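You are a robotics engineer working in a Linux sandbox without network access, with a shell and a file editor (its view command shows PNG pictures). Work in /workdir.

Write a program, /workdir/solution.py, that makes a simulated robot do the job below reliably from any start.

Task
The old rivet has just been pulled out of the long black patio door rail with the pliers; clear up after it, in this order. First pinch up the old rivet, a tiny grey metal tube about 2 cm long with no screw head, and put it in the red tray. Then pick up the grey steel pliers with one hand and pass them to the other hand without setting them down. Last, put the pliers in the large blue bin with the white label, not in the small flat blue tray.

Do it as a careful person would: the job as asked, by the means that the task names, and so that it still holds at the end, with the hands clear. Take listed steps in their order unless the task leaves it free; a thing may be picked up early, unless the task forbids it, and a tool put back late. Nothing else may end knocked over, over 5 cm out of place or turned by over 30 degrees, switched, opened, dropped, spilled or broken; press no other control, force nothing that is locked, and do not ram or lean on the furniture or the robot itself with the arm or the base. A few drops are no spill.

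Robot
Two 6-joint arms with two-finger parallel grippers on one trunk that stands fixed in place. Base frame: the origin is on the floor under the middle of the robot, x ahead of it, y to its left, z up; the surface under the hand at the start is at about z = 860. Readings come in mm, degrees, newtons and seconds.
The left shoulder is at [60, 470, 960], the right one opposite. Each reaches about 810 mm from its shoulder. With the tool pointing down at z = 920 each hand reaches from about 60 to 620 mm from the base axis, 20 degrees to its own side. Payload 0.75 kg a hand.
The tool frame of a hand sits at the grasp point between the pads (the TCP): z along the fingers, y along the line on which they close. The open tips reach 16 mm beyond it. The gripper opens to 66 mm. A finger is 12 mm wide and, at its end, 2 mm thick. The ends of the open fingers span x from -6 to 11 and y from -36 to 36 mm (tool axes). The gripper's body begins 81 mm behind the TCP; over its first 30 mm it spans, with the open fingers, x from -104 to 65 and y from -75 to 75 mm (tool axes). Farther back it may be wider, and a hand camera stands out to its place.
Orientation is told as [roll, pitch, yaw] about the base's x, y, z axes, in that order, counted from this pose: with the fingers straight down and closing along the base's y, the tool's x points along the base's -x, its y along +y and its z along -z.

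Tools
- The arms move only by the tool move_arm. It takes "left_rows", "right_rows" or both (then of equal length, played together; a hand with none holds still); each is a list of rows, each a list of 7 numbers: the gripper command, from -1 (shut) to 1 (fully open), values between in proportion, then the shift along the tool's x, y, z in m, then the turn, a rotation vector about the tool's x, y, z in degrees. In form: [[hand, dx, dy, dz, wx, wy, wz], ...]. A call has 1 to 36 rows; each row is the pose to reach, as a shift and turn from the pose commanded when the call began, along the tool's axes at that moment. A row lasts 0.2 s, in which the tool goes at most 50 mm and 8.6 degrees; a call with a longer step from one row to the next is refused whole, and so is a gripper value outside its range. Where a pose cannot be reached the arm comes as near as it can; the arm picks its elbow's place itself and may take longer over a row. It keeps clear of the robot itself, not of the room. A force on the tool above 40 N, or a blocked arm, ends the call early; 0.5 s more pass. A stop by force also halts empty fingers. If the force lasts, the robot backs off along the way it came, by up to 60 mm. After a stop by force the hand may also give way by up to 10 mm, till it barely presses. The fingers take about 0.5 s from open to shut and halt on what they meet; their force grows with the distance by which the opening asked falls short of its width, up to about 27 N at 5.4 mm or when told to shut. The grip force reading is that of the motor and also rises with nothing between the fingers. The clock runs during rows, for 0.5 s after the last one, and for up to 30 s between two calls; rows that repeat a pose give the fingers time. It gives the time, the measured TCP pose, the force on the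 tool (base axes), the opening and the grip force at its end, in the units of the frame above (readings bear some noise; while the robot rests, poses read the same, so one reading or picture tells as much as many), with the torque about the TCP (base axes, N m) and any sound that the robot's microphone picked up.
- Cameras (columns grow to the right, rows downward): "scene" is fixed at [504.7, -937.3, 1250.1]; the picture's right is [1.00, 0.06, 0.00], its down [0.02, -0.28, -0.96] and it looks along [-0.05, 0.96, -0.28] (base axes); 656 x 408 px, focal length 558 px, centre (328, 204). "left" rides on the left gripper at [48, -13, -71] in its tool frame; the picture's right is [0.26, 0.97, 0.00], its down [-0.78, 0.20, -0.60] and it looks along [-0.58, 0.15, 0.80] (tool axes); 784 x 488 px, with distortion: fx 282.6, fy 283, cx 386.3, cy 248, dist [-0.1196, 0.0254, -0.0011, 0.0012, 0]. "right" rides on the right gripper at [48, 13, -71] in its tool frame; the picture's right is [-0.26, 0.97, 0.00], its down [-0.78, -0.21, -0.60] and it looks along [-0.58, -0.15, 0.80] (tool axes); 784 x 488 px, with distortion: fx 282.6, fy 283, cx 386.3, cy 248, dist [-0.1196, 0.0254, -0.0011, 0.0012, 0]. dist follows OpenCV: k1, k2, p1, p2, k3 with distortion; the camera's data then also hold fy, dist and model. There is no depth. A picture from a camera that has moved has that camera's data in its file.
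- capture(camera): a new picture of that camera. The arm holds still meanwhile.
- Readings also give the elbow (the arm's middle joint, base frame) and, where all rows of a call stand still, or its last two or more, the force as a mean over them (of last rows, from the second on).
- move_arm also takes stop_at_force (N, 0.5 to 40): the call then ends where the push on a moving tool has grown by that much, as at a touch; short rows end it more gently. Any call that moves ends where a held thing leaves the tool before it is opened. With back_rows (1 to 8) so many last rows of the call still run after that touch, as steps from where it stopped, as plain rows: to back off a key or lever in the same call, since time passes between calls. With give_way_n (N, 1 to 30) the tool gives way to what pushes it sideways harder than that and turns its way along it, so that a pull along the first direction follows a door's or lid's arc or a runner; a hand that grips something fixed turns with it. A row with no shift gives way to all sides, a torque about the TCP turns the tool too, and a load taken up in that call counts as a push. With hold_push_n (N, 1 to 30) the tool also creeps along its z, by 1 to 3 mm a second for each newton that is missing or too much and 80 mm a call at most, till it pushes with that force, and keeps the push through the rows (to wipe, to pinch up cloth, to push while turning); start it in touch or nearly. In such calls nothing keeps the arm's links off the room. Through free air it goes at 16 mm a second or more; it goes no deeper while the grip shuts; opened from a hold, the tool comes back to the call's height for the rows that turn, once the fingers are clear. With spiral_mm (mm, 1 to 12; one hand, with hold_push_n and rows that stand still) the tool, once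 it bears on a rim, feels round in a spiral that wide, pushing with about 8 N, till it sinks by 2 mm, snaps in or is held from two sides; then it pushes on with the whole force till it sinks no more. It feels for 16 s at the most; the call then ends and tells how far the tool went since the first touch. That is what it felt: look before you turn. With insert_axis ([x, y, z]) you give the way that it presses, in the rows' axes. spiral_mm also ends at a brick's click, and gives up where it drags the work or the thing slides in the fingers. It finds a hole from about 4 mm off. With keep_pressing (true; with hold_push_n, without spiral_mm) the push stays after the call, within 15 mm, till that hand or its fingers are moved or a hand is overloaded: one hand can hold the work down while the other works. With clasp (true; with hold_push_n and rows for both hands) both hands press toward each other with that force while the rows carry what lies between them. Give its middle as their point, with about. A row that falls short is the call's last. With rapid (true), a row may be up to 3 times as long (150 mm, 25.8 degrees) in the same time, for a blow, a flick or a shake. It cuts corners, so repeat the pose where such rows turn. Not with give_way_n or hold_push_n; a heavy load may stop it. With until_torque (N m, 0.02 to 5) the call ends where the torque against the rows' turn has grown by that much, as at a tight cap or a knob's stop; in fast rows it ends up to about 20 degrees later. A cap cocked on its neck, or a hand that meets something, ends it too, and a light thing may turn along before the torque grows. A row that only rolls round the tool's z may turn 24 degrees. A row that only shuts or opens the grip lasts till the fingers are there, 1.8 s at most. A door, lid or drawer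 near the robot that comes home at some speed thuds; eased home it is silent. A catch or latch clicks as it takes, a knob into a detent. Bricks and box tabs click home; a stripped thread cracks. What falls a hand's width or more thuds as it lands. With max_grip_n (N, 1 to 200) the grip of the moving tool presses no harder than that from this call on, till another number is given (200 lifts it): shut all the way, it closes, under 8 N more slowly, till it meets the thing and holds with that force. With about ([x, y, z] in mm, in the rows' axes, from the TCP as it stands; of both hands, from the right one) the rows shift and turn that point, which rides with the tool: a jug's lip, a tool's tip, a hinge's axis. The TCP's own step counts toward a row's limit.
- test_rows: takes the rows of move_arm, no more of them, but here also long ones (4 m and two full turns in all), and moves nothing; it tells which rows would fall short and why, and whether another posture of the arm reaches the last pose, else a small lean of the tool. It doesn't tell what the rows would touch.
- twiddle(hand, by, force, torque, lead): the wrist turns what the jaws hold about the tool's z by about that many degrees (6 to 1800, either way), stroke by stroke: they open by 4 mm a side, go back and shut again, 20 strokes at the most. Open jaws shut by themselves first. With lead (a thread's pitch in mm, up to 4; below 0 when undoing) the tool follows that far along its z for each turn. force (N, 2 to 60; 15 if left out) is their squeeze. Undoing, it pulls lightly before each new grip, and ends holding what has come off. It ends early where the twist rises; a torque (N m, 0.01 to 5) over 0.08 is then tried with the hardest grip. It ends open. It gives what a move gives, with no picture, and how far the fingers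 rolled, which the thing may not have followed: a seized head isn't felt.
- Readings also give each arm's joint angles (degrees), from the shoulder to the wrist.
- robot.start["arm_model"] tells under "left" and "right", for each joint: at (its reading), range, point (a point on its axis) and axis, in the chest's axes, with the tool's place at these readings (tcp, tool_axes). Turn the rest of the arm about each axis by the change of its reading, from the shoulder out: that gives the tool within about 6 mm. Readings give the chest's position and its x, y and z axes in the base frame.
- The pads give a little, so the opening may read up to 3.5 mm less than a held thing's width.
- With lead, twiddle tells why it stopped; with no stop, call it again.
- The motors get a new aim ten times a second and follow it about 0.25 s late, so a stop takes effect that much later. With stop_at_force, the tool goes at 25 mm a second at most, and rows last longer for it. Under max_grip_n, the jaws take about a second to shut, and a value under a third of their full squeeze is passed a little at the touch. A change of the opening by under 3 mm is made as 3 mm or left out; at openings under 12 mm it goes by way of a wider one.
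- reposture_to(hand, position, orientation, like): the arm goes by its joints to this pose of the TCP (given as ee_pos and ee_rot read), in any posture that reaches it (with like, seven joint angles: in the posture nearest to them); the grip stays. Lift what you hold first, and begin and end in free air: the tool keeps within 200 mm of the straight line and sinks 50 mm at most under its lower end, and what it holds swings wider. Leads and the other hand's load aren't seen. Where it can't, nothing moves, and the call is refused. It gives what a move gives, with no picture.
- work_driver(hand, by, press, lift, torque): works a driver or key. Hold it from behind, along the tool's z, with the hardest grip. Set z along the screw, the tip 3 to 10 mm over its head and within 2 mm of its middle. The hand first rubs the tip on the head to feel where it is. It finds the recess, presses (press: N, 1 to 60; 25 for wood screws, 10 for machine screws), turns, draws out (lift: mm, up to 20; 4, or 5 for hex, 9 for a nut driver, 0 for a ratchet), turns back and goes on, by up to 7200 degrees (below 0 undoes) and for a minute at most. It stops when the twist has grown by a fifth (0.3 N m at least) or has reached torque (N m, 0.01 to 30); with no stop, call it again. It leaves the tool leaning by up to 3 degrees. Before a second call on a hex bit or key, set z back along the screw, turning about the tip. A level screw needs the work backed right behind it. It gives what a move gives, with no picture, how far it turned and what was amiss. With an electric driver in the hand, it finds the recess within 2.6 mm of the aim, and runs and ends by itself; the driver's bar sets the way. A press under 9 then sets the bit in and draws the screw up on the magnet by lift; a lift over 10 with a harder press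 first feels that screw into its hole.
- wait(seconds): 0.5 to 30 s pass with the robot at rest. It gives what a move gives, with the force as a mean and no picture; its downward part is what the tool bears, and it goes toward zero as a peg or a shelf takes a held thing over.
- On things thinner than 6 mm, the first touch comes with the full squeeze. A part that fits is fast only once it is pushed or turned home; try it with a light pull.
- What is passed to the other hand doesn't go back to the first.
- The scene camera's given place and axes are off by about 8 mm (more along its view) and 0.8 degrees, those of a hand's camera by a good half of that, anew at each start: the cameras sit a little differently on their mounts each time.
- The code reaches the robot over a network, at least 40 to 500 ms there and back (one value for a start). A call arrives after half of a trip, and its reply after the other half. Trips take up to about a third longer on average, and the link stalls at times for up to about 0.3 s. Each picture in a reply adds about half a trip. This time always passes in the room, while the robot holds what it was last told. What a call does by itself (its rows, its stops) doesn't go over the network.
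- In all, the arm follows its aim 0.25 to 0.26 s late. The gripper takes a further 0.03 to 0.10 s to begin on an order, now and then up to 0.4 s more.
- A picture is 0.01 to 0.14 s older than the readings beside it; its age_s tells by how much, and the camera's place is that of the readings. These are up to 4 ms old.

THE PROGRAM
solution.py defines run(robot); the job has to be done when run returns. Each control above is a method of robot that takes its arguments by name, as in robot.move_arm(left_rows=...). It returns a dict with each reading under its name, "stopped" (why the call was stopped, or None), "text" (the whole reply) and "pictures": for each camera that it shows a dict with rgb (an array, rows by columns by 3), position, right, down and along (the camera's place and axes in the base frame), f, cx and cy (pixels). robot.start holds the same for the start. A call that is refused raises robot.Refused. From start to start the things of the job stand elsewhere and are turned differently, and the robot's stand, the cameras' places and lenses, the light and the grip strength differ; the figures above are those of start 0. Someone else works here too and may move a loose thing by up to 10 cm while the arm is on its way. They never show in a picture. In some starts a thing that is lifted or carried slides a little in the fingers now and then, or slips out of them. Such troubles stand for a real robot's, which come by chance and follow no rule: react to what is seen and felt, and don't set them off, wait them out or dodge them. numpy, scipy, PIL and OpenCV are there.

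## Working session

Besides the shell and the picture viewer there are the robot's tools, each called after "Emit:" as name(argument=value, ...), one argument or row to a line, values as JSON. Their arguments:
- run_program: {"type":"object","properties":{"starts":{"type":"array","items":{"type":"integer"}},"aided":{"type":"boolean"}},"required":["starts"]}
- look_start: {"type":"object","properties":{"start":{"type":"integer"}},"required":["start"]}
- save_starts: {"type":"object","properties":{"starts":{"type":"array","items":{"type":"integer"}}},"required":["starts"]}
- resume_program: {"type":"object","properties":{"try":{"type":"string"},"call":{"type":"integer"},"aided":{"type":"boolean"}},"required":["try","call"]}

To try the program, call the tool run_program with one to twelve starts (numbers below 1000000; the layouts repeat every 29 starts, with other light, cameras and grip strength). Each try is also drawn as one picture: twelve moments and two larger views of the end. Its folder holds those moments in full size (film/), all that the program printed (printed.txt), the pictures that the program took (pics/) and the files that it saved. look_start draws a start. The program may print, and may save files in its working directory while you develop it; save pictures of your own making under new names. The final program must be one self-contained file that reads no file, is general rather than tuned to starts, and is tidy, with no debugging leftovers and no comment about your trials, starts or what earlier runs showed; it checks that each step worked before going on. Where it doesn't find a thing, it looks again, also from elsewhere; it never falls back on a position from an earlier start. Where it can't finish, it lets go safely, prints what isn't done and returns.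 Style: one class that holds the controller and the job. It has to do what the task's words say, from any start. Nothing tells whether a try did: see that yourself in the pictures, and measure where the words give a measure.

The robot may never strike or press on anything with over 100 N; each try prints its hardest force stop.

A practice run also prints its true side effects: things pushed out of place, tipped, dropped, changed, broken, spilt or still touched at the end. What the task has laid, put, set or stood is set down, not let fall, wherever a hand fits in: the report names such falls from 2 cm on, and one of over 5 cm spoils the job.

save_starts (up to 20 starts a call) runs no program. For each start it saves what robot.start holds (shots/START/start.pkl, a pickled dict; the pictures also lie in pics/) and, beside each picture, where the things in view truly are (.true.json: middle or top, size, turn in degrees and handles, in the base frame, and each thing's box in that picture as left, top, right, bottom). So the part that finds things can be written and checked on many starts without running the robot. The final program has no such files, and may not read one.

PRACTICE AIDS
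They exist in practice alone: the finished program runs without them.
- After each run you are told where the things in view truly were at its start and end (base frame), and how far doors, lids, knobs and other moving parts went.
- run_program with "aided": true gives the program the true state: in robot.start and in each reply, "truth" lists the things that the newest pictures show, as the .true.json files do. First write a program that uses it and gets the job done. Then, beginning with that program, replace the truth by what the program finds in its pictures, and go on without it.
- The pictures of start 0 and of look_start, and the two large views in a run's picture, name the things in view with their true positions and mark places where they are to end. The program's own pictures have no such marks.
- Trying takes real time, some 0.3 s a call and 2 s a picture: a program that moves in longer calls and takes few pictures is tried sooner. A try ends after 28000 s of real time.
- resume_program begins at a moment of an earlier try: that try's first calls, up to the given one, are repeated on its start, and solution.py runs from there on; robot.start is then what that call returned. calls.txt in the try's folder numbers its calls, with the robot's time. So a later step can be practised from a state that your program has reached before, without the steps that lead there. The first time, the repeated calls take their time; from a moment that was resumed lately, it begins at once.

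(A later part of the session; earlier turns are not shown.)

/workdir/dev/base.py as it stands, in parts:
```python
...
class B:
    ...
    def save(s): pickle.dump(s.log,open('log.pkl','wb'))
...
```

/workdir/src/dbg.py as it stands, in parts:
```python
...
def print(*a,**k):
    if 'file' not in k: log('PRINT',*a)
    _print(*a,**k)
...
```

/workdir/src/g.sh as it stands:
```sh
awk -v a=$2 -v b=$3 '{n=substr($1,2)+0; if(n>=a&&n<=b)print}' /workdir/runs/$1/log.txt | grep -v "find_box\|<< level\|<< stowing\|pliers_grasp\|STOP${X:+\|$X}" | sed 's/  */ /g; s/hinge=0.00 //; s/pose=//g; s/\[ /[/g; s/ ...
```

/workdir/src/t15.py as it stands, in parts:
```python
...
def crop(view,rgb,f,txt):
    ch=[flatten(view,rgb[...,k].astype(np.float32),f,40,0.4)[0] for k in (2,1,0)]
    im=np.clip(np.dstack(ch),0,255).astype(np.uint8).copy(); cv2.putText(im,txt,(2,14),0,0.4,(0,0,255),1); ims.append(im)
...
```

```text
truly, at the start (base frame, mm): old hollow rivet middle [370.0, -80.0, 862.0], turned -90.0 degrees; red scrap tray middle [406.0, -191.0, 875.0], turned 65.0 degrees; slip-joint pliers middle [587.0, -222.0, 866.0], turned 77.0 degrees; blue roller bin middle [542.0, 21.0, 890.0], turned 96.0 degrees; old slotted screw middle [379.0, 104.0, 898.0], turned 0.0 degrees; worn door roller middle [369.0, 142.0, 896.0], turned -91.0 degrees; worn wheel at the rail's vice end middle [359.0, 163.0, 897.0], turned to 0.0 degrees (shut 0.0, open 360.0); driver chuck middle [353.0, -379.0, 885.0], turned to -0.0 degrees (shut 0.0, open 360.0); torque collar middle [351.0, -406.0, 885.0], turned to 80.0 degrees (shut 0.0, open 240.0); direction switch middle [319.0, -456.0, 885.0], slid to 14.0 (shut 0.0, open 14.0); driver trigger middle [389.0, -444.0, 885.0], slid to -0.0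 (shut 0.0, open 8.0); deck board offcut middle [388.0, 284.0, 872.0], turned -90.0 degrees; cordless driver middle [399.0, -470.0, 885.0], turned 86.0 degrees; pliers handle middle [567.0, -205.0, 864.0], turned to 11.0 degrees (shut 0.0, open 26.0); orange front battery latch middle [493.0, -448.0, 885.0], turned to -0.0 degrees (shut 0.0, open 7.0); orange-latched battery middle [483.0, -476.0, 885.0], turned 86.0 degrees
truly, at the end (base frame, mm): old hollow rivet middle [406.0, -191.0, 866.0], turned 130.0 degrees; red scrap tray middle [406.0, -191.0, 875.0], turned 65.0 degrees; slip-joint pliers middle [541.0, 18.0, 869.0], turned 151.0 degrees; blue roller bin middle [542.0, 21.0, 890.0], turned 96.0 degrees; driver chuck middle [353.0, -379.0, 885.0], turned to -0.0 degrees (shut 0.0, open 360.0); torque collar middle [351.0, -406.0, 885.0], turned to 80.0 degrees (shut 0.0, open 240.0); direction switch middle [319.0, -456.0, 885.0], slid to 14.0 (shut 0.0, open 14.0); driver trigger middle [389.0, -444.0, 885.0], slid to -0.0 (shut 0.0, open 8.0); cordless driver middle [399.0, -470.0, 885.0], turned 86.0 degrees; patio door rail middle [379.0, 520.0, 898.0], turned -90.0 degrees; worn wheel at the rail's vice end middle [359.0, 163.0, 897.0], turned to 0.0 degrees (shut 0.0, open 360.0); orange front battery latch middle [493.0, -448.0, 885.0], turned to -0.0 degrees (shut 0.0, open 7.0); orange-latched battery middle [483.0, -476.0, 885.0], turned 86.0 degrees
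truly, parts that move: worn wheel at the rail's vice end turns from 0 (shut) to 360 (open) degrees: 0 at the start, 0 to 0 on the way, 0 at the end; driver chuck turns from 0 (shut) to 360 (open) degrees: -0 at the start, -0 to -0 on the way, -0 at the end; torque collar turns from 0 (shut) to 240 (open) degrees: 80 at the start, 80 to 80 on the way, 80 at the end; direction switch slides from 0 (shut) to 14 (open) mm: 14 at the start, 14 to 14 on the way, 14 at the end; driver trigger slides from 0 (shut) to 8 (open) mm: -0 at the start, -0 to -0 on the way, -0 at the end; pliers handle turns from 0 (shut) to 26 (open) degrees: 11 at the start, -0 to 26 on the way, -0 at the end; orange front battery latch turns from 0 (shut) to 7 (open) degrees: -0 at the start, -0 to -0 on the way, -0 at the end; nylon roller wheel turns from 0 (shut) to 360 (open) degrees: -0 at the start, -0 to -0 on the way, -0 at the end
Done: put the rivet in the red tray
Done: pass the pliers to the other hand
Done: put the pliers in the blue bin
Done: take the hands clear

start 210: the program ran to its end; ended at 227 s after 94 calls; force stops 0; side effects: none; picture: runs/026_start210/film.png
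truly, at the start (base frame, mm): red scrap tray middle [544.0, -230.0, 875.0], turned -85.0 degrees; slip-joint pliers middle [619.0, -357.0, 866.0], turned 9.0 degrees; blue roller bin middle [580.0, 0.0, 890.0], turned -90.0 degrees; old slotted screw middle [429.0, 104.0, 898.0], turned 0.0 degrees; worn door roller middle [419.0, 142.0, 896.0], turned -91.0 degrees; worn wheel at the rail's vice end middle [409.0, 163.0, 897.0], turned to 0.0 degrees (shut 0.0, open 360.0); driver chuck middle [403.0, -378.0, 885.0], turned to -0.0 degrees (shut 0.0, open 360.0); torque collar middle [402.0, -406.0, 885.0], turned to 80.0 degrees (shut 0.0, open 240.0); deck board offcut middle [438.0, 284.0, 872.0], turned -90.0 degrees; direction switch middle [369.0, -456.0, 885.0], slid to 14.0 (shut 0.0, open 14.0); driver trigger middle [439.0, -444.0, 885.0], slid to -0.0 (shut 0.0, open 8.0); cordless driver middle [449.0, -470.0, 885.0], turned 86.0 degrees
truly, at the end (base frame, mm): old hollow rivet middle [545.0, -227.0, 866.0], turned -65.0 degrees; red scrap tray middle [544.0, -230.0, 875.0], turned -85.0 degrees; slip-joint pliers middle [580.0, -6.0, 869.0], turned 144.0 degrees; blue roller bin middle [580.0, 0.0, 890.0], turned -90.0 degrees; driver chuck middle [403.0, -378.0, 885.0], turned to -0.0 degrees (shut 0.0, open 360.0); direction switch middle [369.0, -456.0, 885.0], slid to 14.0 (shut 0.0, open 14.0); torque collar middle [402.0, -406.0, 885.0], turned to 80.0 degrees (shut 0.0, open 240.0); driver trigger middle [439.0, -444.0, 885.0], slid to -0.0 (shut 0.0, open 8.0); cordless driver middle [449.0, -470.0, 885.0], turned 86.0 degrees; deck board offcut middle [438.0, 284.0, 872.0], turned -90.0 degrees; patio door rail middle [429.0, 520.0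, 898.0], turned -90.0 degrees; orange front battery latch middle [543.0, -448.0, 885.0], turned to -0.0 degrees (shut 0.0, open 7.0); old slotted screw middle [429.0, 104.0, 898.0], turned 0.0 degrees; orange-latched battery middle [533.0, -476.0, 885.0], turned 86.0 degrees; orange rear battery latch middle [539.0, -504.0, 885.0], turned to -0.0 degrees (shut 0.0, open 7.0)
truly, parts that move: worn wheel at the rail's vice end turns from 0 (shut) to 360 (open) degrees: 0 at the start, 0 to 0 on the way, 0 at the end; driver chuck turns from 0 (shut) to 360 (open) degrees: -0 at the start, -0 to -0 on the way, -0 at the end; torque collar turns from 0 (shut) to 240 (open) degrees: 80 at the start, 80 to 80 on the way, 80 at the end; direction switch slides from 0 (shut) to 14 (open) mm: 14 at the start, 14 to 14 on the way, 14 at the end; driver trigger slides from 0 (shut) to 8 (open) mm: -0 at the start, -0 to -0 on the way, -0 at the end; pliers handle turns from 0 (shut) to 26 (open) degrees: 11 at the start, -0 to 11 on the way, 0 at the end; nylon roller wheel turns from 0 (shut) to 360 (open) degrees: -0 at the start, -0 to -0 on the way, -0 at the end; orange front battery latch turns from 0 (shut) to 7 (open) degrees: -0 at the start, -0 to -0 on the way, -0 at the end
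Done: put the rivet in the red tray
Done: pass the pliers to the other hand
Done: put the pliers in the blue bin
Done: take the hands clear

start 211: the program ran to its end; ended at 195 s after 78 calls; force stops 0; side effects: none; picture: runs/026_start211/film.png
truly, at the start (base frame, mm): red scrap tray middle [483.0, -87.0, 875.0], turned -100.0 degrees; slip-joint pliers middle [704.0, -181.0, 866.0], turned -161.0 degrees; blue roller bin middle [607.0, 204.0, 890.0], turned 87.0 degrees; old slotted screw middle [429.0, 304.0, 898.0], turned 0.0 degrees; driver chuck middle [403.0, -178.0, 885.0], turned to -0.0 degrees (shut 0.0, open 360.0); worn door roller middle [419.0, 342.0, 896.0], turned -91.0 degrees; worn wheel at the rail's vice end middle [409.0, 363.0, 897.0], turned to 0.0 degrees (shut 0.0, open 360.0); torque collar middle [402.0, -206.0, 885.0], turned to 80.0 degrees (shut 0.0, open 240.0); direction switch middle [369.0, -256.0, 885.0], slid to 14.0 (shut 0.0, open 14.0); driver trigger middle [439.0, -244.0, 885.0], slid to -0.0 (shut 0.0, open 8.0); cordless driver middle [449.0, -270.0, 885.0], turned 86.0 degrees; deck board offcut middle [438.0, 484.0, 872.0], turned -90.0 degrees; orange front battery latch middle [543.0, -248.0, 885.0], turned to -0.0 degrees (shut 0.0, open 7.0); orange-latched battery middle [533.0, -276.0, 885.0], turned 86.0 degrees
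truly, at the end (base frame, mm): old hollow rivet middle [488.0, -90.0, 866.0], turned -143.0 degrees; red scrap tray middle [483.0, -87.0, 875.0], turned -100.0 degrees; slip-joint pliers middle [596.0, 202.0, 869.0], turned 140.0 degrees; blue roller bin middle [607.0, 204.0, 890.0], turned 86.0 degrees; direction switch middle [369.0, -256.0, 885.0], slid to 14.0 (shut 0.0, open 14.0); cordless driver middle [449.0, -270.0, 885.0], turned 86.0 degrees; torque collar middle [402.0, -206.0, 885.0], turned to 80.0 degrees (shut 0.0, open 240.0); driver trigger middle [439.0, -244.0, 885.0], slid to -0.0 (shut 0.0, open 8.0); driver chuck middle [403.0, -178.0, 885.0], turned to -0.0 degrees (shut 0.0, open 360.0); deck board offcut middle [438.0, 484.0, 872.0], turned -90.0 degrees; orange rear battery latch middle [539.0, -304.0, 885.0], turned to -0.0 degrees (shut 0.0, open 7.0); orange-latched battery middle [533.0, -276.0, 885.0], turned 86.0 degrees; orange front battery latch middle [543.0, -248.0, 885.0], turned to -0.0 degrees (shut 0.0, open 7.0); pliers handle middle [599.0, 220.0, 871.0], turned to -0.0 degrees (shut 0.0, open 26.0)
truly, parts that move: driver chuck turns from 0 (shut) to 360 (open) degrees: -0 at the start, -0 to -0 on the way, -0 at the end; worn wheel at the rail's vice end turns from 0 (shut) to 360 (open) degrees: 0 at the start, 0 to 0 on the way, 0 at the end; torque collar turns from 0 (shut) to 240 (open) degrees: 80 at the start, 80 to 80 on the way, 80 at the end; direction switch slides from 0 (shut) to 14 (open) mm: 14 at the start, 14 to 14 on the way, 14 at the end; driver trigger slides from 0 (shut) to 8 (open) mm: -0 at the start, -0 to -0 on the way, -0 at the end; orange front battery latch turns from 0 (shut) to 7 (open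) degrees: -0 at the start, -0 to -0 on the way, -0 at the end; pliers handle turns from 0 (shut) to 26 (open) degrees: 11 at the start, -0 to 11.4 on the way, -0 at the end; nylon roller wheel turns from 0 (shut) to 360 (open) degrees: -0 at the start, -0 to -0 on the way, -0 at the end
Done: put the rivet in the red tray
Done: pass the pliers to the other hand
Done: put the pliers in the blue bin
Done: take the hands clear

start 212: the program ran to its end; ended at 233 s after 93 calls; force stops 0; side effects: none; picture: runs/026_start212/film.png
truly, at the start (base frame, mm): old hollow rivet middle [370.0, -80.0, 862.0], turned -90.0 degrees; red scrap tray middle [440.0, -241.0, 875.0], turned 99.0 degrees; slip-joint pliers middle [659.0, -223.0, 866.0], turned -97.0 degrees; blue roller bin middle [539.0, 37.0, 890.0], turned -163.0 degrees; old slotted screw middle [379.0, 104.0, 898.0], turned 0.0 degrees; worn door roller middle [369.0, 142.0, 896.0], turned -91.0 degrees; worn wheel at the rail's vice end middle [359.0, 163.0, 897.0], turned to 0.0 degrees (shut 0.0, open 360.0); driver chuck middle [353.0, -378.0, 885.0], turned to -0.0 degrees (shut 0.0, open 360.0); torque collar middle [352.0, -406.0, 885.0], turned to 80.0 degrees (shut 0.0, open 240.0); driver trigger middle [389.0, -444.0, 885.0], slid to -0.0 (shut 0.0, open 8.0); direction switch middle [319.0, -456.0, 885.0], slid to 14.0 (shut 0.0, open 14.0); cordless driver middle [399.0, -470.0, 885.0], turned 86.0 degrees; orange front battery latch middle [493.0, -448.0, 885.0], turned to -0.0 degrees (shut 0.0, open 7.0); deck board offcut middle [388.0, 284.0, 872.0], turned -90.0 degrees; orange-latched battery middle [483.0, -476.0, 885.0], turned 86.0 degrees; pliers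 handle middle [682.0, -237.0, 864.0], turned to 11.0 degrees (shut 0.0, open 26.0)
truly, at the end (base frame, mm): old hollow rivet middle [442.0, -241.0, 866.0], turned -62.0 degrees; red scrap tray middle [440.0, -241.0, 875.0], turned 99.0 degrees; slip-joint pliers middle [538.0, 30.0, 869.0], turned 142.0 degrees; blue roller bin middle [539.0, 38.0, 890.0], turned -163.0 degrees; driver chuck middle [353.0, -378.0, 885.0], turned to -0.0 degrees (shut 0.0, open 360.0); torque collar middle [352.0, -406.0, 885.0], turned to 80.0 degrees (shut 0.0, open 240.0); direction switch middle [319.0, -456.0, 885.0], slid to 14.0 (shut 0.0, open 14.0); driver trigger middle [389.0, -444.0, 885.0], slid to -0.0 (shut 0.0, open 8.0); cordless driver middle [399.0, -470.0, 885.0], turned 86.0 degrees; deck board offcut middle [388.0, 284.0, 872.0], turned -90.0 degrees; patio door rail middle [379.0, 520.0, 898.0], turned -90.0 degrees; orange front battery latch middle [493.0, -448.0, 885.0], turned to -0.0 degrees (shut 0.0, open 7.0); orange-latched battery middle [483.0, -476.0, 885.0], turned 86.0 degrees
truly, parts that move: worn wheel at the rail's vice end turns from 0 (shut) to 360 (open) degrees: 0 at the start, 0 to 0 on the way, 0 at the end; driver chuck turns from 0 (shut) to 360 (open) degrees: -0 at the start, -0 to -0 on the way, -0 at the end; torque collar turns from 0 (shut) to 240 (open) degrees: 80 at the start, 80 to 80 on the way, 80 at the end; driver trigger slides from 0 (shut) to 8 (open) mm: -0 at the start, -0 to -0 on the way, -0 at the end; direction switch slides from 0 (shut) to 14 (open) mm: 14 at the start, 14 to 14 on the way, 14 at the end; orange front battery latch turns from 0 (shut) to 7 (open) degrees: -0 at the start, -0 to -0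 on the way, -0 at the end; pliers handle turns from 0 (shut) to 26 (open) degrees: 11 at the start, 0 to 11 on the way, 0 at the end; nylon roller wheel turns from 0 (shut) to 360 (open) degrees: -0 at the start, -0 to -0 on the way, -0 at the end
Done: put the rivet in the red tray
Done: pass the pliers to the other hand
Done: put the pliers in the blue bin
Done: take the hands clear

start 213: the program ran to its end; ended at 242 s after 90 calls; force stops 0; side effects: none; picture: runs/026_start213/film.png
truly, at the start (base frame, mm): old hollow rivet middle [370.0, -80.0, 862.0], turned -90.0 degrees; red scrap tray middle [448.0, -328.0, 875.0], turned -169.0 degrees; slip-joint pliers middle [667.0, -270.0, 866.0], turned -97.0 degrees; blue roller bin middle [518.0, -41.0, 890.0], turned 85.0 degrees; patio door rail middle [379.0, 520.0, 898.0], turned -90.0 degrees; driver chuck middle [353.0, -379.0, 885.0], turned to -0.0 degrees (shut 0.0, open 360.0); torque collar middle [351.0, -406.0, 885.0], turned to 80.0 degrees (shut 0.0, open 240.0); deck board offcut middle [388.0, 284.0, 872.0], turned -90.0 degrees; direction switch middle [319.0, -456.0, 885.0], slid to 14.0 (shut 0.0, open 14.0); driver trigger middle [389.0, -444.0, 885.0], slid to -0.0 (shut 0.0, open 8.0); cordless driver middle [399.0, -470.0, 885.0], turned 86.0 degrees; worn wheel at the rail's vice end middle [359.0, 163.0, 897.0], turned to 0.0 degrees (shut 0.0, open 360.0); worn door roller middle [369.0, 142.0, 896.0], turned -91.0 degrees; orange-latched battery middle [483.0, -476.0, 885.0], turned 86.0 degrees; old slotted screw middle [379.0, 104.0, 898.0], turned 0.0 degrees; orange rear battery latch middle [489.0, -504.0, 885.0], turned to -0.0 degrees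 (shut 0.0, open 7.0)
truly, at the end (base frame, mm): old hollow rivet middle [450.0, -330.0, 866.0], turned 110.0 degrees; red scrap tray middle [448.0, -328.0, 875.0], turned -169.0 degrees; slip-joint pliers middle [507.0, -39.0, 869.0], turned 137.0 degrees; blue roller bin middle [518.0, -41.0, 890.0], turned 85.0 degrees; driver chuck middle [353.0, -379.0, 885.0], turned to -0.0 degrees (shut 0.0, open 360.0); torque collar middle [351.0, -406.0, 885.0], turned to 80.0 degrees (shut 0.0, open 240.0); direction switch middle [319.0, -456.0, 885.0], slid to 14.0 (shut 0.0, open 14.0); driver trigger middle [389.0, -444.0, 885.0], slid to -0.0 (shut 0.0, open 8.0); cordless driver middle [399.0, -470.0, 885.0], turned 86.0 degrees; deck board offcut middle [388.0, 284.0, 872.0], turned -90.0 degrees; patio door rail middle [379.0, 520.0, 898.0], turned -90.0 degrees; orange front battery latch middle [493.0, -448.0, 885.0], turned to -0.0 degrees (shut 0.0, open 7.0); orange-latched battery middle [483.0, -476.0, 885.0], turned 86.0 degrees; old slotted screw middle [379.0, 104.0, 898.0], turned 0.0 degrees; orange rear battery latch middle [489.0, -504.0, 885.0], turned to -0.0 degrees (shut 0.0, open 7.0)
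truly, parts that move: driver chuck turns from 0 (shut) to 360 (open) degrees: -0 at the start, -0 to -0 on the way, -0 at the end; torque collar turns from 0 (shut) to 240 (open) degrees: 80 at the start, 80 to 80 on the way, 80 at the end; direction switch slides from 0 (shut) to 14 (open) mm: 14 at the start, 14 to 14 on the way, 14 at the end; driver trigger slides from 0 (shut) to 8 (open) mm: -0 at the start, -0 to -0 on the way, -0 at the end; worn wheel at the rail's vice end turns from 0 (shut) to 360 (open) degrees: 0 at the start, 0 to 0 on the way, 0 at the end; orange rear battery latch turns from 0 (shut) to 7 (open) degrees: -0 at the start, -0 to -0 on the way, -0 at the end; nylon roller wheel turns from 0 (shut) to 360 (open) degrees: -0 at the start, -0 to -0 on the way, -0 at the end; steel roller wheel turns from 0 (shut) to 360 (open) degrees: -0 at the start, -0 to -0 on the way, -0 at the end
Done: put the rivet in the red tray
Done: pass the pliers to the other hand
Done: put the pliers in the blue bin
Done: take the hands clear

start 214: the program ran to its end; ended at 207 s after 79 calls; force stops 1, the hardest at 40 N; side effects: none; picture: runs/026_start214/film.png
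truly, at the start (base frame, mm): red scrap tray middle [394.0, -174.0, 875.0], turned -23.0 degrees; slip-joint pliers middle [625.0, -139.0, 866.0], turned 165.0 degrees; blue roller bin middle [540.0, 131.0, 890.0], turned 82.0 degrees; old slotted screw middle [379.0, 154.0, 898.0], turned 0.0 degrees; worn door roller middle [369.0, 192.0, 896.0], turned -91.0 degrees; worn wheel at the rail's vice end middle [359.0, 213.0, 897.0], turned to 0.0 degrees (shut 0.0, open 360.0); driver chuck middle [353.0, -328.0, 885.0], turned to -0.0 degrees (shut 0.0, open 360.0); torque collar middle [352.0, -356.0, 885.0], turned to 80.0 degrees (shut 0.0, open 240.0); deck board offcut middle [388.0, 334.0, 872.0], turned -90.0 degrees; direction switch middle [319.0, -406.0, 885.0], slid to 14.0 (shut 0.0, open 14.0); driver trigger middle [389.0, -394.0, 885.0], slid to -0.0 (shut 0.0, open 8.0); cordless driver middle [399.0, -420.0, 885.0], turned 86.0 degrees; orange front battery latch middle [493.0, -398.0, 885.0], turned to -0.0 degrees (shut 0.0, open 7.0)
truly, at the end (base frame, mm): old hollow rivet middle [397.0, -172.0, 866.0], turned -49.0 degrees; red scrap tray middle [394.0, -174.0, 875.0], turned -23.0 degrees; slip-joint pliers middle [529.0, 130.0, 869.0], turned 135.0 degrees; blue roller bin middle [540.0, 131.0, 890.0], turned 82.0 degrees; direction switch middle [319.0, -406.0, 885.0], slid to 14.0 (shut 0.0, open 14.0); torque collar middle [352.0, -356.0, 885.0], turned to 80.0 degrees (shut 0.0, open 240.0); driver chuck middle [353.0, -328.0, 885.0], turned to -0.0 degrees (shut 0.0, open 360.0); cordless driver middle [399.0, -420.0, 885.0], turned 86.0 degrees; driver trigger middle [389.0, -394.0, 885.0], slid to -0.0 (shut 0.0, open 8.0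); deck board offcut middle [388.0, 334.0, 872.0], turned -90.0 degrees; patio door rail middle [379.0, 570.0, 898.0], turned -90.0 degrees; orange front battery latch middle [493.0, -398.0, 885.0], turned to -0.0 degrees (shut 0.0, open 7.0); orange-latched battery middle [483.0, -426.0, 885.0], turned 86.0 degrees; pliers handle middle [533.0, 147.0, 871.0], turned to -0.0 degrees (shut 0.0, open 26.0)
truly, parts that move: worn wheel at the rail's vice end turns from 0 (shut) to 360 (open) degrees: 0 at the start, 0 to 0 on the way, 0 at the end; driver chuck turns from 0 (shut) to 360 (open) degrees: -0 at the start, -0 to -0 on the way, -0 at the end; torque collar turns from 0 (shut) to 240 (open) degrees: 80 at the start, 80 to 80 on the way, 80 at the end; direction switch slides from 0 (shut) to 14 (open) mm: 14 at the start, 14 to 14 on the way, 14 at the end; driver trigger slides from 0 (shut) to 8 (open) mm: -0 at the start, -0 to -0 on the way, -0 at the end; orange front battery latch turns from 0 (shut) to 7 (open) degrees: -0 at the start, -0 to -0 on the way, -0 at the end; pliers handle turns from 0 (shut) to 26 (open) degrees: 11 at the start, -0 to 26 on the way, -0 at the end; nylon roller wheel turns from 0 (shut) to 360 (open) degrees: -0 at the start, -0 to -0 on the way, -0 at the end
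Trying again: stopped in row 7 (right hand): the force on the tool passed its limit at 40 N (the readings are from after the stop); the commanded pose is now the measured one.
Done: put the rivet in the red tray
Done: pass the pliers to the other hand
Done: put the pliers in the blue bin
Done: take the hands clear
```

```bash
cd /workdir/src; ls /workdir/runs/026_start207 /workdir/runs/026_start207/pics | head -70; ./g.sh 026_start207 0 45 | cut -c1-200; grep -n "STOP" /workdir/runs/026_start214/log.txt | cut -c1-100
```

```text
/workdir/runs/026_start207:
calls.txt
film
film.png
log.txt
pics
printed.txt
solution.py
views.pkl

/workdir/runs/026_start207/pics:
000_left.json
000_left.png
000_right.json
000_right.png
000_scene.json
000_scene.png
004_right.json
004_right.png
007_right.json
007_right.png
011_right.json
011_right.png
013_right.json
013_right.png
025_right.json
025_right.png
033_right.json
033_right.png
037_left.json
037_left.png
041_right.json
041_right.png
044_right.json
044_right.png
047_right.json
047_right.png
049_right.json
049_right.png
052_right.json
052_right.png
066_right.json
066_right.png
069_right.json
069_right.png
072_right.json
072_right.png
075_right.json
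075_right.png
088_left.json
088_left.png
091_left.json
091_left.png
094_left.json
094_left.png
096_left.json
096_left.png
105_left.json
105_left.png
107_left.json
107_left.png
109_left.json
109_left.png
117_left.json
117_left.png

[0] >> persist 1
[0] pliers_by_colour None
[0] find_rivet None
[0] pliers_by_colour {<[653.1 -141.4 864.3] [-0.1 0. 133.4]> hinge=12.05 shown=1.00 fit=0.94 gain=8.84}
[0] find_rivet None
[0] << persist True
[0] >> persist 16
[0] >> locate_rivet
[0] >> gaze right <[400. -40. 860.] [0. 0. 0.]> 250 0
[1] move l t 8.80 [268.5, 355.4, 1127.4] [-4.4, 2.0, 0.0] F [3.9, -0.7, 2.0] w 66.00 66.00 g 0.10  m [-1.1 2.6 7.3] q [26 -20 99 4 103 27]
[2] move r t 12.40 [359.0, -51.0, 1023.3] [-1.4, -6.4, 51.6] F [-5.0, -6.6, -5.1] w 66.00 66.00 g 0.00  m [1.9 -1.7 8.4] q [55 29 57 -2 89 4]
[3] << gaze view
[3] find_rivet <[374.5 23.4 860. ] [0. 0. -1.6]>
[3] << locate_rivet <[374.5 23.4 860. ] [0. 0. -1.6]>
[3] << rivet_grasp {tool=<[2.7 0. 16.4] [180. 0. 180.]> opening=22.00 widths=(1.5, 7.5) cost=0.06}
[3] << rivet_drop {tool=<[469.3 -115. 894.8] [180. 42. 125.]> cost=13.42}
[3] << rivet_grasp {tool=<[-0.2 0. 17.5] [180. 10. 180.]> opening=22.00 widths=(1.5, 7.5) cost=0.26}
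[3] << rivet_drop {tool=<[493.8 -145.3 881.8] [180. 0. -143.2]> cost=0.00}
[3] >> pinch_rivet right <[374.5 23.4 860. ] [0. 0. -1.6]>
[3] << rivet_grasp {tool=<[-0.2 0. 17.5] [180. 10. 180.]> opening=22.00 widths=(1.5, 7.5) cost=0.26}
[3] >> approach right <[374.3 23.4 877.5] [180. 10. 178.4]> 22.00
[4] move r t 18.10 [350.1, 21.9, 1012.0] [8.0, -17.2, -1.7] F [2.0, 5.4, 3.4] w 66.00 66.00 g 0.10  m [-0.1 0.5 6.8] q [64 35 50 -12 81 65]
[5] << approach True
[6] move r t 22.20 [363.8, 24.9, 935.1] [1.7, -13.7, -1.7] F [-12.9, -24.4, -7.2] w 66.00 22.50 g 0.10  m [-0.8 1.7 3.5] q [62 45 46 -12 82 65]
[7] move r t 24.10 [364.9, 24.3, 931.2] [0.9, -13.7, -1.6] F [-3.8, -8.6, -2.7] w 66.00 22.50 g 0.10  m [0.3 0.9 -0.4] q [62 45 46 -12 82 65]
[8] find_rivet <[369.6 25.5 860. ] [0. 0. -1.4]>
[9] move r t 26.70 [366.4, 27.0, 894.6] [0.2, -13.2, -1.3] F [9.1, 19.9, 3.6] w 66.00 22.50 g 0.00  m [0.2 1.5 -0.6] q [62 48 47 -12 79 65]
[10] find_rivet <[368.9 25.6 860. ] [0. 0. -1.9]>
[11] move r t 28.80 [368.6, 23.9, 879.7] [-0.2, -13.2, -2.0] F [-6.6, -11.2, 1.2] w 66.00 22.50 g 0.10  m [0.2 -1.8 0.2] q [62 49 48 -12 77 66]
[12] move r t 29.80 [368.6, 24.1, 876.5] [-0.3, -13.1, -2.0] F [-7.3, -12.3, 0.8] w 66.00 22.50 g 0.10 
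[13] move r t 30.80 [368.6, 23.5, 875.7] [-0.4, -13.1, -2.0] F [3.8, 8.4, 8.6] w 66.00 22.50 g 0.00 
[14] move r t 31.80 [368.7, 23.8, 875.7] [-0.5, -13.0, -1.9] F [-15.3, -26.4, 3.5] w 66.00 22.20 g 0.10 
[14] << touch None
[15] move r t 33.40 [368.6, 24.1, 875.3] [-0.5, -13.0, -1.9] F [-9.7, -18.1, 4.1] w 66.00 3.60 g 30.00 
[15] << seize 3.60 True
[15] << pinch_rivet None
[15] >> bring right tray (130, 38)
[15] << rivet_drop {tool=<[490.9 -148.6 880.9] [-180. 0. -143.3]> cost=0.00}
[15] >> skim right <[490.9 -148.6 918.9] [-180. 0. -143.3]>
[16] move r t 35.80 [369.6, 23.5, 913.9] [-0.2, -13.2, -1.9] F [13.0, 24.1, 3.2] w 66.00 3.60 g 29.90  m [1.1 -0.5 -5.2] q [62 47 45 -12 82 65]
[17] move r t 41.00 [489.5, -147.7, 919.5] [-1.6, -2.6, 37.0] F [15.3, 11.9, 2.8] w 66.00 3.60 g 30.20  m [-1.4 1.1 0.6] q [37 38 60 -2 80 1]
[17] << skim True
[17] << rivet_drop {tool=<[490.9 -148.6 880.9] [-180. 0. -143.3]> cost=0.00}
[18] move r t 42.90 [489.2, -149.1, 918.9] [-1.9, -2.3, 36.5] F [-6.1, -6.1, -3.4] w 66.00 3.60 g 30.60  m [-1.7 -0.4 -0. ] q [37 38 60 -2 80 1]
[19] << rivet_drop {tool=<[490.8 -144.1 881.2] [-180. 0. -142.9]> cost=0.00}
[20] move r t 46.00 [488.8, -143.6, 906.9] [-3.6, -1.3, 37.1] F [3.8, 3.5, 1.7] w 66.00 3.60 g 29.80  m [-2. 0.5 -0.3] q [38 40 58 -4 80 2]
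[21] move r t 48.40 [489.5, -144.6, 881.9] [-3.6, -1.0, 37.2] F [-13.7, -11.6, -4.2] w 66.00 3.60 g 29.90  m [-1.4 -0.6 0.7] q [38 41 61 -4 76 2]
[21] << bring None
[22] move r t 49.80 [489.6, -144.3, 882.3] [-3.5, -1.1, 37.2] F [-4.3, -3.3, -1.8] w 66.00 15.60 g 0.00 
[22] >> locate_rivet
[22] >> gaze right <[487.2 -146.4 864.7] [0.1 10.3 37.2]> 250 0
[23] move r t 52.60 [490.0, -143.0, 987.7] [-3.4, -3.7, 37.4] F [-1.5, -0.4, -1.9] w 66.00 15.60 g 0.00  m [0.8 1.8 1.2] q [38 37 50 -4 90 1]
[24] move r t 54.80 [455.8, -137.2, 1017.2] [-3.6, -2.1, 37.3] F [15.0, 12.9, 9.2] w 66.00 65.70 g 0.00  m [1.8 -1.3 0.1] q [42 33 50 -4 96 4]
[25] << gaze view
[25] foreign_area tray 111
[25] << locate_rivet <[490.9 -145.6 856.5] [0. -0. 89.9]>
[25] << persist True
[25] >> persist 3
[25] >> locate_box bin left
[25] >> gaze left <[519.4 92. 856.5] [0.2 0. 96. ]> 290 0
[26] move r t 59.70 [266.8, -357.8, 1126.2] [-1.1, -3.9, -0.4] F [2.9, 1.5, 7.2] w 66.00 65.70 g 0.00  m [-2.8 -4.9 6.2] q [32 -22 101 -3 100 31]
[27] move l t 63.50 [451.4, 116.9, 1073.6] [-5.0, -12.2, -38.5] F [3.2, -3.0, 3.9] w 66.00 65.70 g 0.10  m [-1.2 -0.8 9.4] q [40 28 50 4 91 2]
[28] << gaze view
[28] << locate_box None
[28] << persist True
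[28] >> persist 30
[28] >> locate_pliers
[28] >> gaze right <[693. -183.5 864.4] [-0.1 0. 133.4]> 250 0
[29] move l t 68.50 [269.0, 354.5, 1121.7] [-5.9, 2.4, -0.5] F [2.8, -0.9, 1.2] w 66.00 65.70 g 0.00  m [-0.9 1.9 1.7] q [24 -21 100 6 101 26]
[30] move r t 72.90 [600.2, -188.6, 991.0] [-3.0, -25.9, 25.9] F [-20.4, -10.2, -7.6] w 66.00 65.70 g 0.00  m [-4.4 3.9 -3. ] q [28 35 54 -5 64 5]
[31] << gaze view
[31] pliers_by_colour {<[631.5 -124. 862.8] [-0.2 -0.5 133.8]> hinge=11.40 shown=1.00 fit=0.92 gain=25.31}
[31] << locate_pliers {<[631.5 -124. 862.8] [-0.2 -0.5 133.8]> hinge=11.40 shown=1.00 fit=0.92 gain=25.31}
[31] >> grasp_pliers {<[631.5 -124. 862.8] [-0.2 -0.5 133.8]> hinge=11.40 shown=1.00 fit=0.92 gain=25.31}
[31] >> gaze right <[537.4 -181. 862.8] [-0.2 -0.5 133.8]> 290 0
[32] move r t 78.50 [478.3, -173.0, 1043.3] [-2.3, -5.4, 31.5] F [1.0, 0.3, -2.3] w 66.00 65.70 g 0.10  m [0.5 2.1 -7.9] q [36 29 51 -3 95 5]
[33] << gaze view
[33] >> approach right <[666.8 -213.3 877.7] [-159.9 -19.5 -55.4]> 24.00
[34] move r t 85.10 [606.6, -204.8, 987.9] [-20.2, 22.4, 124.5] F [3.8, 2.2, -1.2] w 66.00 65.70 g 0.10  m [-0.4 0.4 -5. ] q [32 38 52 -22 69 -92]
[35] << approach True
[36] move r t 88.50 [633.1, -207.2, 942.7] [-22.0, 22.5, 124.1] F [18.5, 11.2, 3.5] w 66.00 65.70 g 0.20  m [0.9 1.5 -1.4] q [31 43 52 -22 62 -91]
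[37] pliers_by_colour {<[627.4 -120. 864.3] [-0.8 -0.2 133.9]> hinge=11.12 shown=1.00 fit=0.91 gain=32.23}
[38] move r t 91.20 [653.2, -207.7, 900.8] [-22.8, 22.7, 123.6] F [9.9, 4.6, 0.5] w 66.00 24.00 g 0.00  m [1.7 0.1 0.5] q [30 49 50 -23 58 -91]
[39] pliers_by_colour {<[626.1 -120. 866.1] [-1. -0.4 134.1]> hinge=10.84 shown=0.83 fit=0.90 gain=32.91}
[40] move r t 93.40 [659.8, -207.1, 884.8] [-23.4, 22.5, 124.4] F [-13.1, -6.1, 3.0] w 66.00 24.00 g 0.00  m [-1.2 2. 2.4] q [29 52 47 -22 57 -92]
[41] move r t 94.40 [661.2, -206.1, 884.2] [-23.6, 22.5, 124.6] F [-25.8, -14.6, -0.2] w 66.00 23.70 g 0.10 
[42] move r t 95.40 [661.4, -206.1, 884.1] [-23.7, 22.4, 124.5] F [1.6, 1.6, 9.1] w 66.00 23.70 g 0.10 
[42] << touch None
[43] move r t 97.00 [661.5, -206.3, 882.1] [-23.6, 22.4, 124.6] F [2.0, 2.9, 7.7] w 66.00 12.60 g 0.00 
[44] move r t 98.80 [661.6, -206.3, 882.3] [-23.6, 22.4, 124.5] F [-5.0, -1.1, 6.3] w 66.00 8.10 g 30.10 
[44] << seize 8.10 True
[44] >> draw_nearer right <[626.1 -120. 866.1] [-1. -0.4 134.1]>
[44] >> drag right <[626.1 -120. 866.1] [-1. -0.4 134.1]>
[44] << drag <[601.6 -246.3 884.3] [-158.3 -19.3 -69.8]>
[45] move r t 103.70 [601.8, -243.6, 883.1] [-24.8, 21.6, 109.8] F [7.5, 4.1, -2.2] w 66.00 6.00 g 30.40  m [0.3 2.9 -1.2] q [31 38 73 -32 52 -67]

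151:[43] STOP stopped in row 7 (right hand): the force on the tool passed its limit at 40 N (the rea
```

View /workdir/runs/026_start207/film.png

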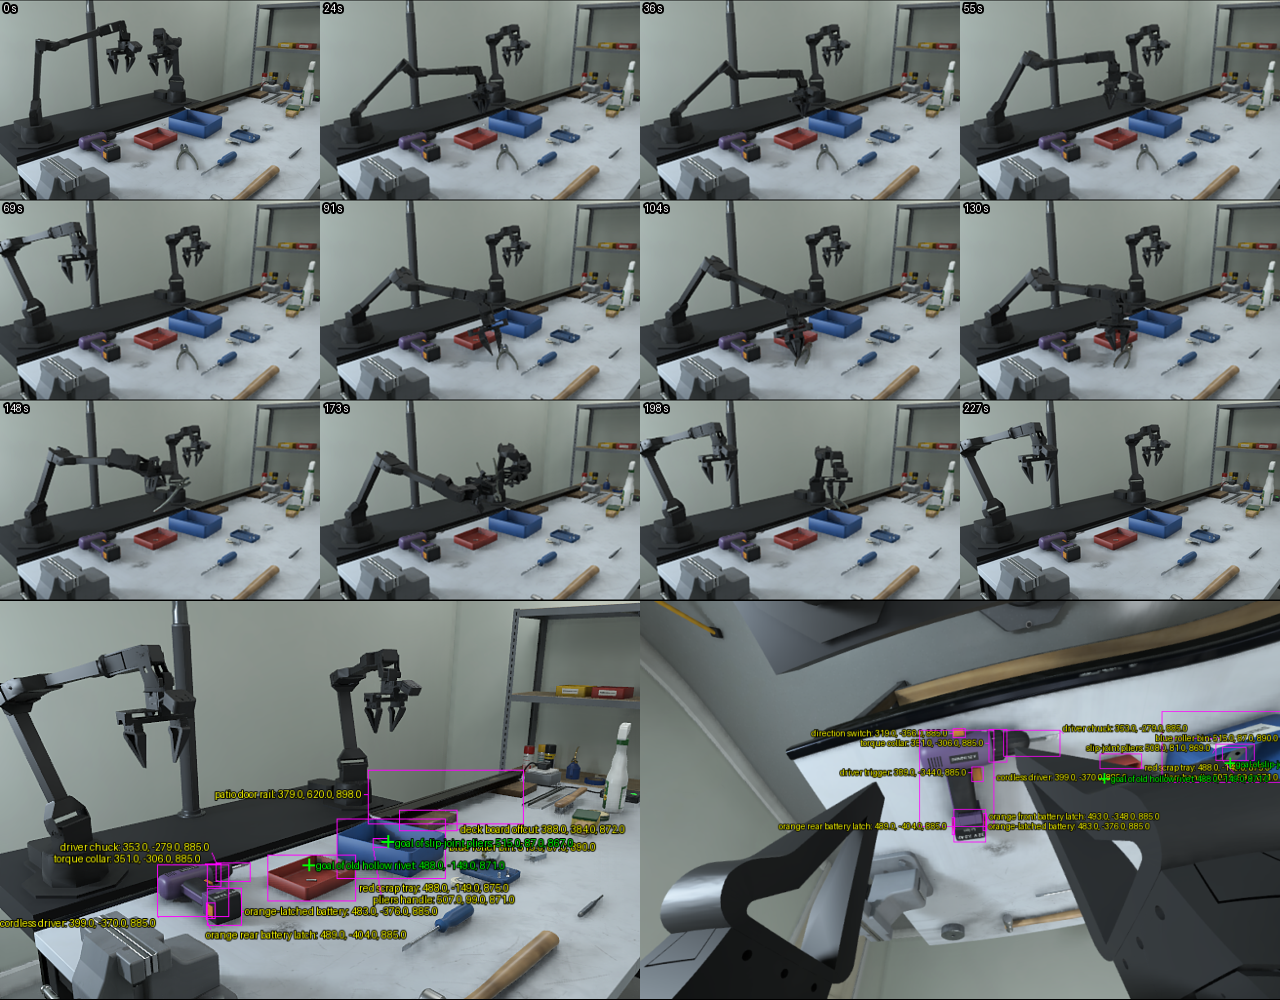

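```bash
cd /workdir/src; ./g.sh 026_start214 31 60 | cut -c1-200; python3 - <<'E'
from PIL import Image
import glob
a=Image.open('/workdir/runs/026_start207/pics/033_right.png').crop((250,60,550,300)).resize((600,480))
f=sorted(glob.glob('/workdir/runs/026_start207/film/*'));print(f)
b=Image.open(f[-1]);print(b.size)
b=b.crop((240,220,400,340)).resize((640,480))
m=Image.new('RGB',(1240,480));m.paste(a,(0,0));m.paste(b,(600,0));m.save('m.png')
E
```

```text
[31] move r t 75.50 [564.1, -176.8, 994.5] [-3.9, -19.5, 28.8] F [-11.5, -7.6, -5.8] w 65.90 65.90 g 0.00  m [-1.7 1.6 -4.1] q [32 34 54 -5 72 4]
[32] << gaze view
[32] pliers_by_colour {<[568.4 -125.9 861.8] [-0.6 -1.3 159.8]> hinge=11.11 shown=1.00 fit=0.91 gain=24.40}
[32] << locate_pliers {<[568.4 -125.9 861.8] [-0.6 -1.3 159.8]> hinge=11.11 shown=1.00 fit=0.91 gain=24.40}
[32] >> grasp_pliers {<[568.4 -125.9 861.8] [-0.6 -1.3 159.8]> hinge=11.11 shown=1.00 fit=0.91 gain=24.40}
[32] >> approach right <[619.6 -173.3 873.4] [-171.7 -23.6 -34.2]> 24.00
[33] move r t 84.50 [564.9, -158.8, 990.0] [-7.9, 27.5, 146.6] F [-8.9, -6.7, -2.3] w 65.90 65.90 g 0.10  m [-1.3 1.4 -1.2] q [39 39 50 -24 76 -107]
[34] << approach True
[35] move r t 88.00 [587.5, -164.3, 940.2] [-6.3, 27.8, 147.3] F [-5.8, -4.9, -2.0] w 65.90 65.90 g 0.10  m [-1.3 1.5 -1.2] q [37 45 48 -25 73 -107]
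[36] pliers_by_colour {<[567.1 -120.2 862.7] [-0.8 -1.5 160. ]> hinge=11.84 shown=1.00 fit=0.89 gain=32.41}
[37] move r t 91.00 [608.0, -164.5, 895.7] [-5.4, 27.0, 146.8] F [-21.4, -17.3, -3.4] w 65.90 24.00 g 0.10  m [-0.6 0.9 -0.2] q [36 52 43 -25 71 -107]
[38] pliers_by_colour {<[566. -121.4 863.5] [-1.1 -1.3 160. ]> hinge=11.77 shown=0.87 fit=0.88 gain=35.35}
[39] move r t 93.30 [616.4, -165.9, 879.2] [-6.2, 27.4, 146.5] F [-5.7, -2.6, 6.3] w 65.90 24.30 g 0.40  m [0.2 3. 2.4] q [35 54 43 -25 69 -107]
[40] move r t 94.40 [616.7, -165.6, 879.0] [-6.3, 27.6, 146.4] F [5.0, 6.0, 11.3] w 65.90 24.80 g 2.10 
[40] << touch None
[41] move r t 96.10 [617.0, -166.1, 878.3] [-6.2, 27.7, 146.5] F [-7.4, -2.7, 8.4] w 65.90 13.20 g 0.80 
[42] move r t 97.80 [618.2, -166.0, 878.6] [-6.4, 27.8, 146.5] F [4.7, 5.4, 11.5] w 65.90 6.50 g 25.70 
[42] << seize 6.50 True
[42] << grasp_pliers None
[42] >> pass_pliers right
[42] << meeting <[504.5 -45.5 1140.3] [-22.8 -52.5 -69.1]>
[43] move r t 100.20 [616.3, -167.1, 890.2] [-6.5, 28.0, 147.8] F [-26.9, -20.0, -4.9] w 65.90 6.50 g 25.40 FORCE 7
[43] PRINT Trying again: FORCE 7
[43] >> pass_pliers right
[43] << meeting <[504.5 -45.5 1140.3] [-22.8 -52.5 -69.1]>
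[44] move r t 104.50 [614.7, -167.8, 995.6] [-15.9, 33.5, 147.2] F [4.6, 2.3, -6.5] w 65.90 6.20 g 26.40  m [0.6 0.9 -16.6] q [36 38 50 -25 64 -111]
[45] move r t 112.50 [469.5, -62.0, 1063.7] [19.5, -39.6, 59.9] F [23.6, 16.6, 3.7] w 65.90 6.20 g 26.40 
[46] move r t 120.40 [436.7, -17.9, 1150.1] [97.9, 41.5, 17.6] F [1.9, 2.1, 3.5] w 65.90 6.20 g 26.00 
[47] move r t 125.70 [504.3, -44.8, 1140.3] [-158.2, 57.8, 109.9] F [3.6, 2.4, -1.4] w 65.90 6.20 g 26.60  m [-0.3 0.8 -0. ] q [31 36 79 134 75 63]
[48] move l t 132.10 [476.0, 100.1, 1132.1] [-13.4, -79.6, -77.3] F [-14.7, 4.2, -4.2] w 65.90 6.20 g 0.20  m [-4.5 -2.5 -1.5] q [22 20 80 83 67 -95]
[49] pliers_by_edges {<[490.9 -17.6 1091. ] [-25.5 73.7 66.7]> hinge=23.75 shown=1.00 fit=0.67 gain=10.46}
[49] pliers_by_edges {<[490.9 -17.7 1091. ] [-31.7 75.7 62.3]> hinge=23.32 shown=1.00 fit=0.70 gain=11.54}
[50] move l t 136.60 [481.4, 76.5, 1134.3] [-25.1, -75.5, -60.1] F [9.9, -4.9, -1.1] w 65.90 6.20 g 0.10  m [2.4 -3. -12.1] q [26 18 79 79 59 -85]
[51] move l t 138.60 [479.3, 78.4, 1144.5] [-22.8, -76.4, -62.2] F [13.6, -5.6, 3.5] w 65.90 6.20 g 0.10  m [0.4 -1.2 -1.7] q [26 18 79 79 59 -85]
[52] move l t 140.90 [479.0, 50.7, 1143.0] [-21.9, -76.5, -63.3] F [1.7, 0.0, 0.1] w 65.90 6.20 g 0.10  m [-2.4 0.4 3.1] q [29 22 75 79 56 -84]
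[53] pliers_by_edges {<[491.5 -30.8 1092. ] [-47.8 79.6 47.9]> hinge=23.22 shown=0.94 fit=0.69 gain=14.93}
[54] move l t 143.90 [481.9, 16.0, 1133.4] [-33.1, -81.0, -50.5] F [2.7, -0.9, -0.5] w 65.90 6.20 g 0.00  m [-0.5 -0.5 1.9] q [33 25 74 88 51 -91]
[55] pliers_by_edges {<[491.1 -33.9 1092.8] [-33.3 79.4 54.8]> hinge=24.91 shown=0.82 fit=0.80 gain=21.40}
[56] move l t 147.30 [486.8, -8.2, 1132.0] [-39.0, -77.7, -52.2] F [-14.3, 8.4, -5.1] w 65.90 6.20 g 0.10  m [-2.2 -1.2 1. ] q [33 34 58 81 59 -79]
[57] pliers_by_edges {<[491.8 -34.5 1090.4] [-33.2 79.9 51.9]> hinge=25.21 shown=0.74 fit=0.86 gain=28.93}
[58] move l t 150.50 [491.4, -32.5, 1122.0] [-43.2, -78.1, -50.1] F [16.6, -10.0, 4.0] w 65.90 6.20 g 0.10  m [2.2 -0.6 -2.6] q [35 40 50 80 60 -77]
[59] move l t 152.40 [489.8, -32.4, 1119.1] [-44.2, -77.8, -49.4] F [-2.1, 1.0, -3.0] w 65.90 6.20 g 0.00  m [0.5 -0.5 -5.6] q [35 40 50 80 60 -77]
[60] move l t 154.50 [490.8, -32.8, 1119.9] [-44.3, -78.2, -49.0] F [20.1, -13.3, 3.1] w 65.90 6.20 g 0.10  m [1.6 -1. -4.7] q [35 40 50 80 60 -77]

['/workdir/runs/026_start207/film/00_0s.png', '/workdir/runs/026_start207/film/01_24s.png', '/workdir/runs/026_start207/film/02_36s.png', '/workdir/runs/026_start207/film/03_55s.png', '/workdir/runs/026_start207/film/04_69s.png', '/workdir/runs/026_start207/film/05_91s.png', '/workdir/runs/026_start207/film/06_104s.png', '/workdir/runs/026_start207/film/07_130s.png', '/workdir/runs/026_start207/film/08_148s.png', '/workdir/runs/026_start207/film/09_173s.png', '/workdir/runs/026_start207/film/10_198s.png', '/workdir/runs/026_start207/film/11_227s.png']
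(640, 400)
```

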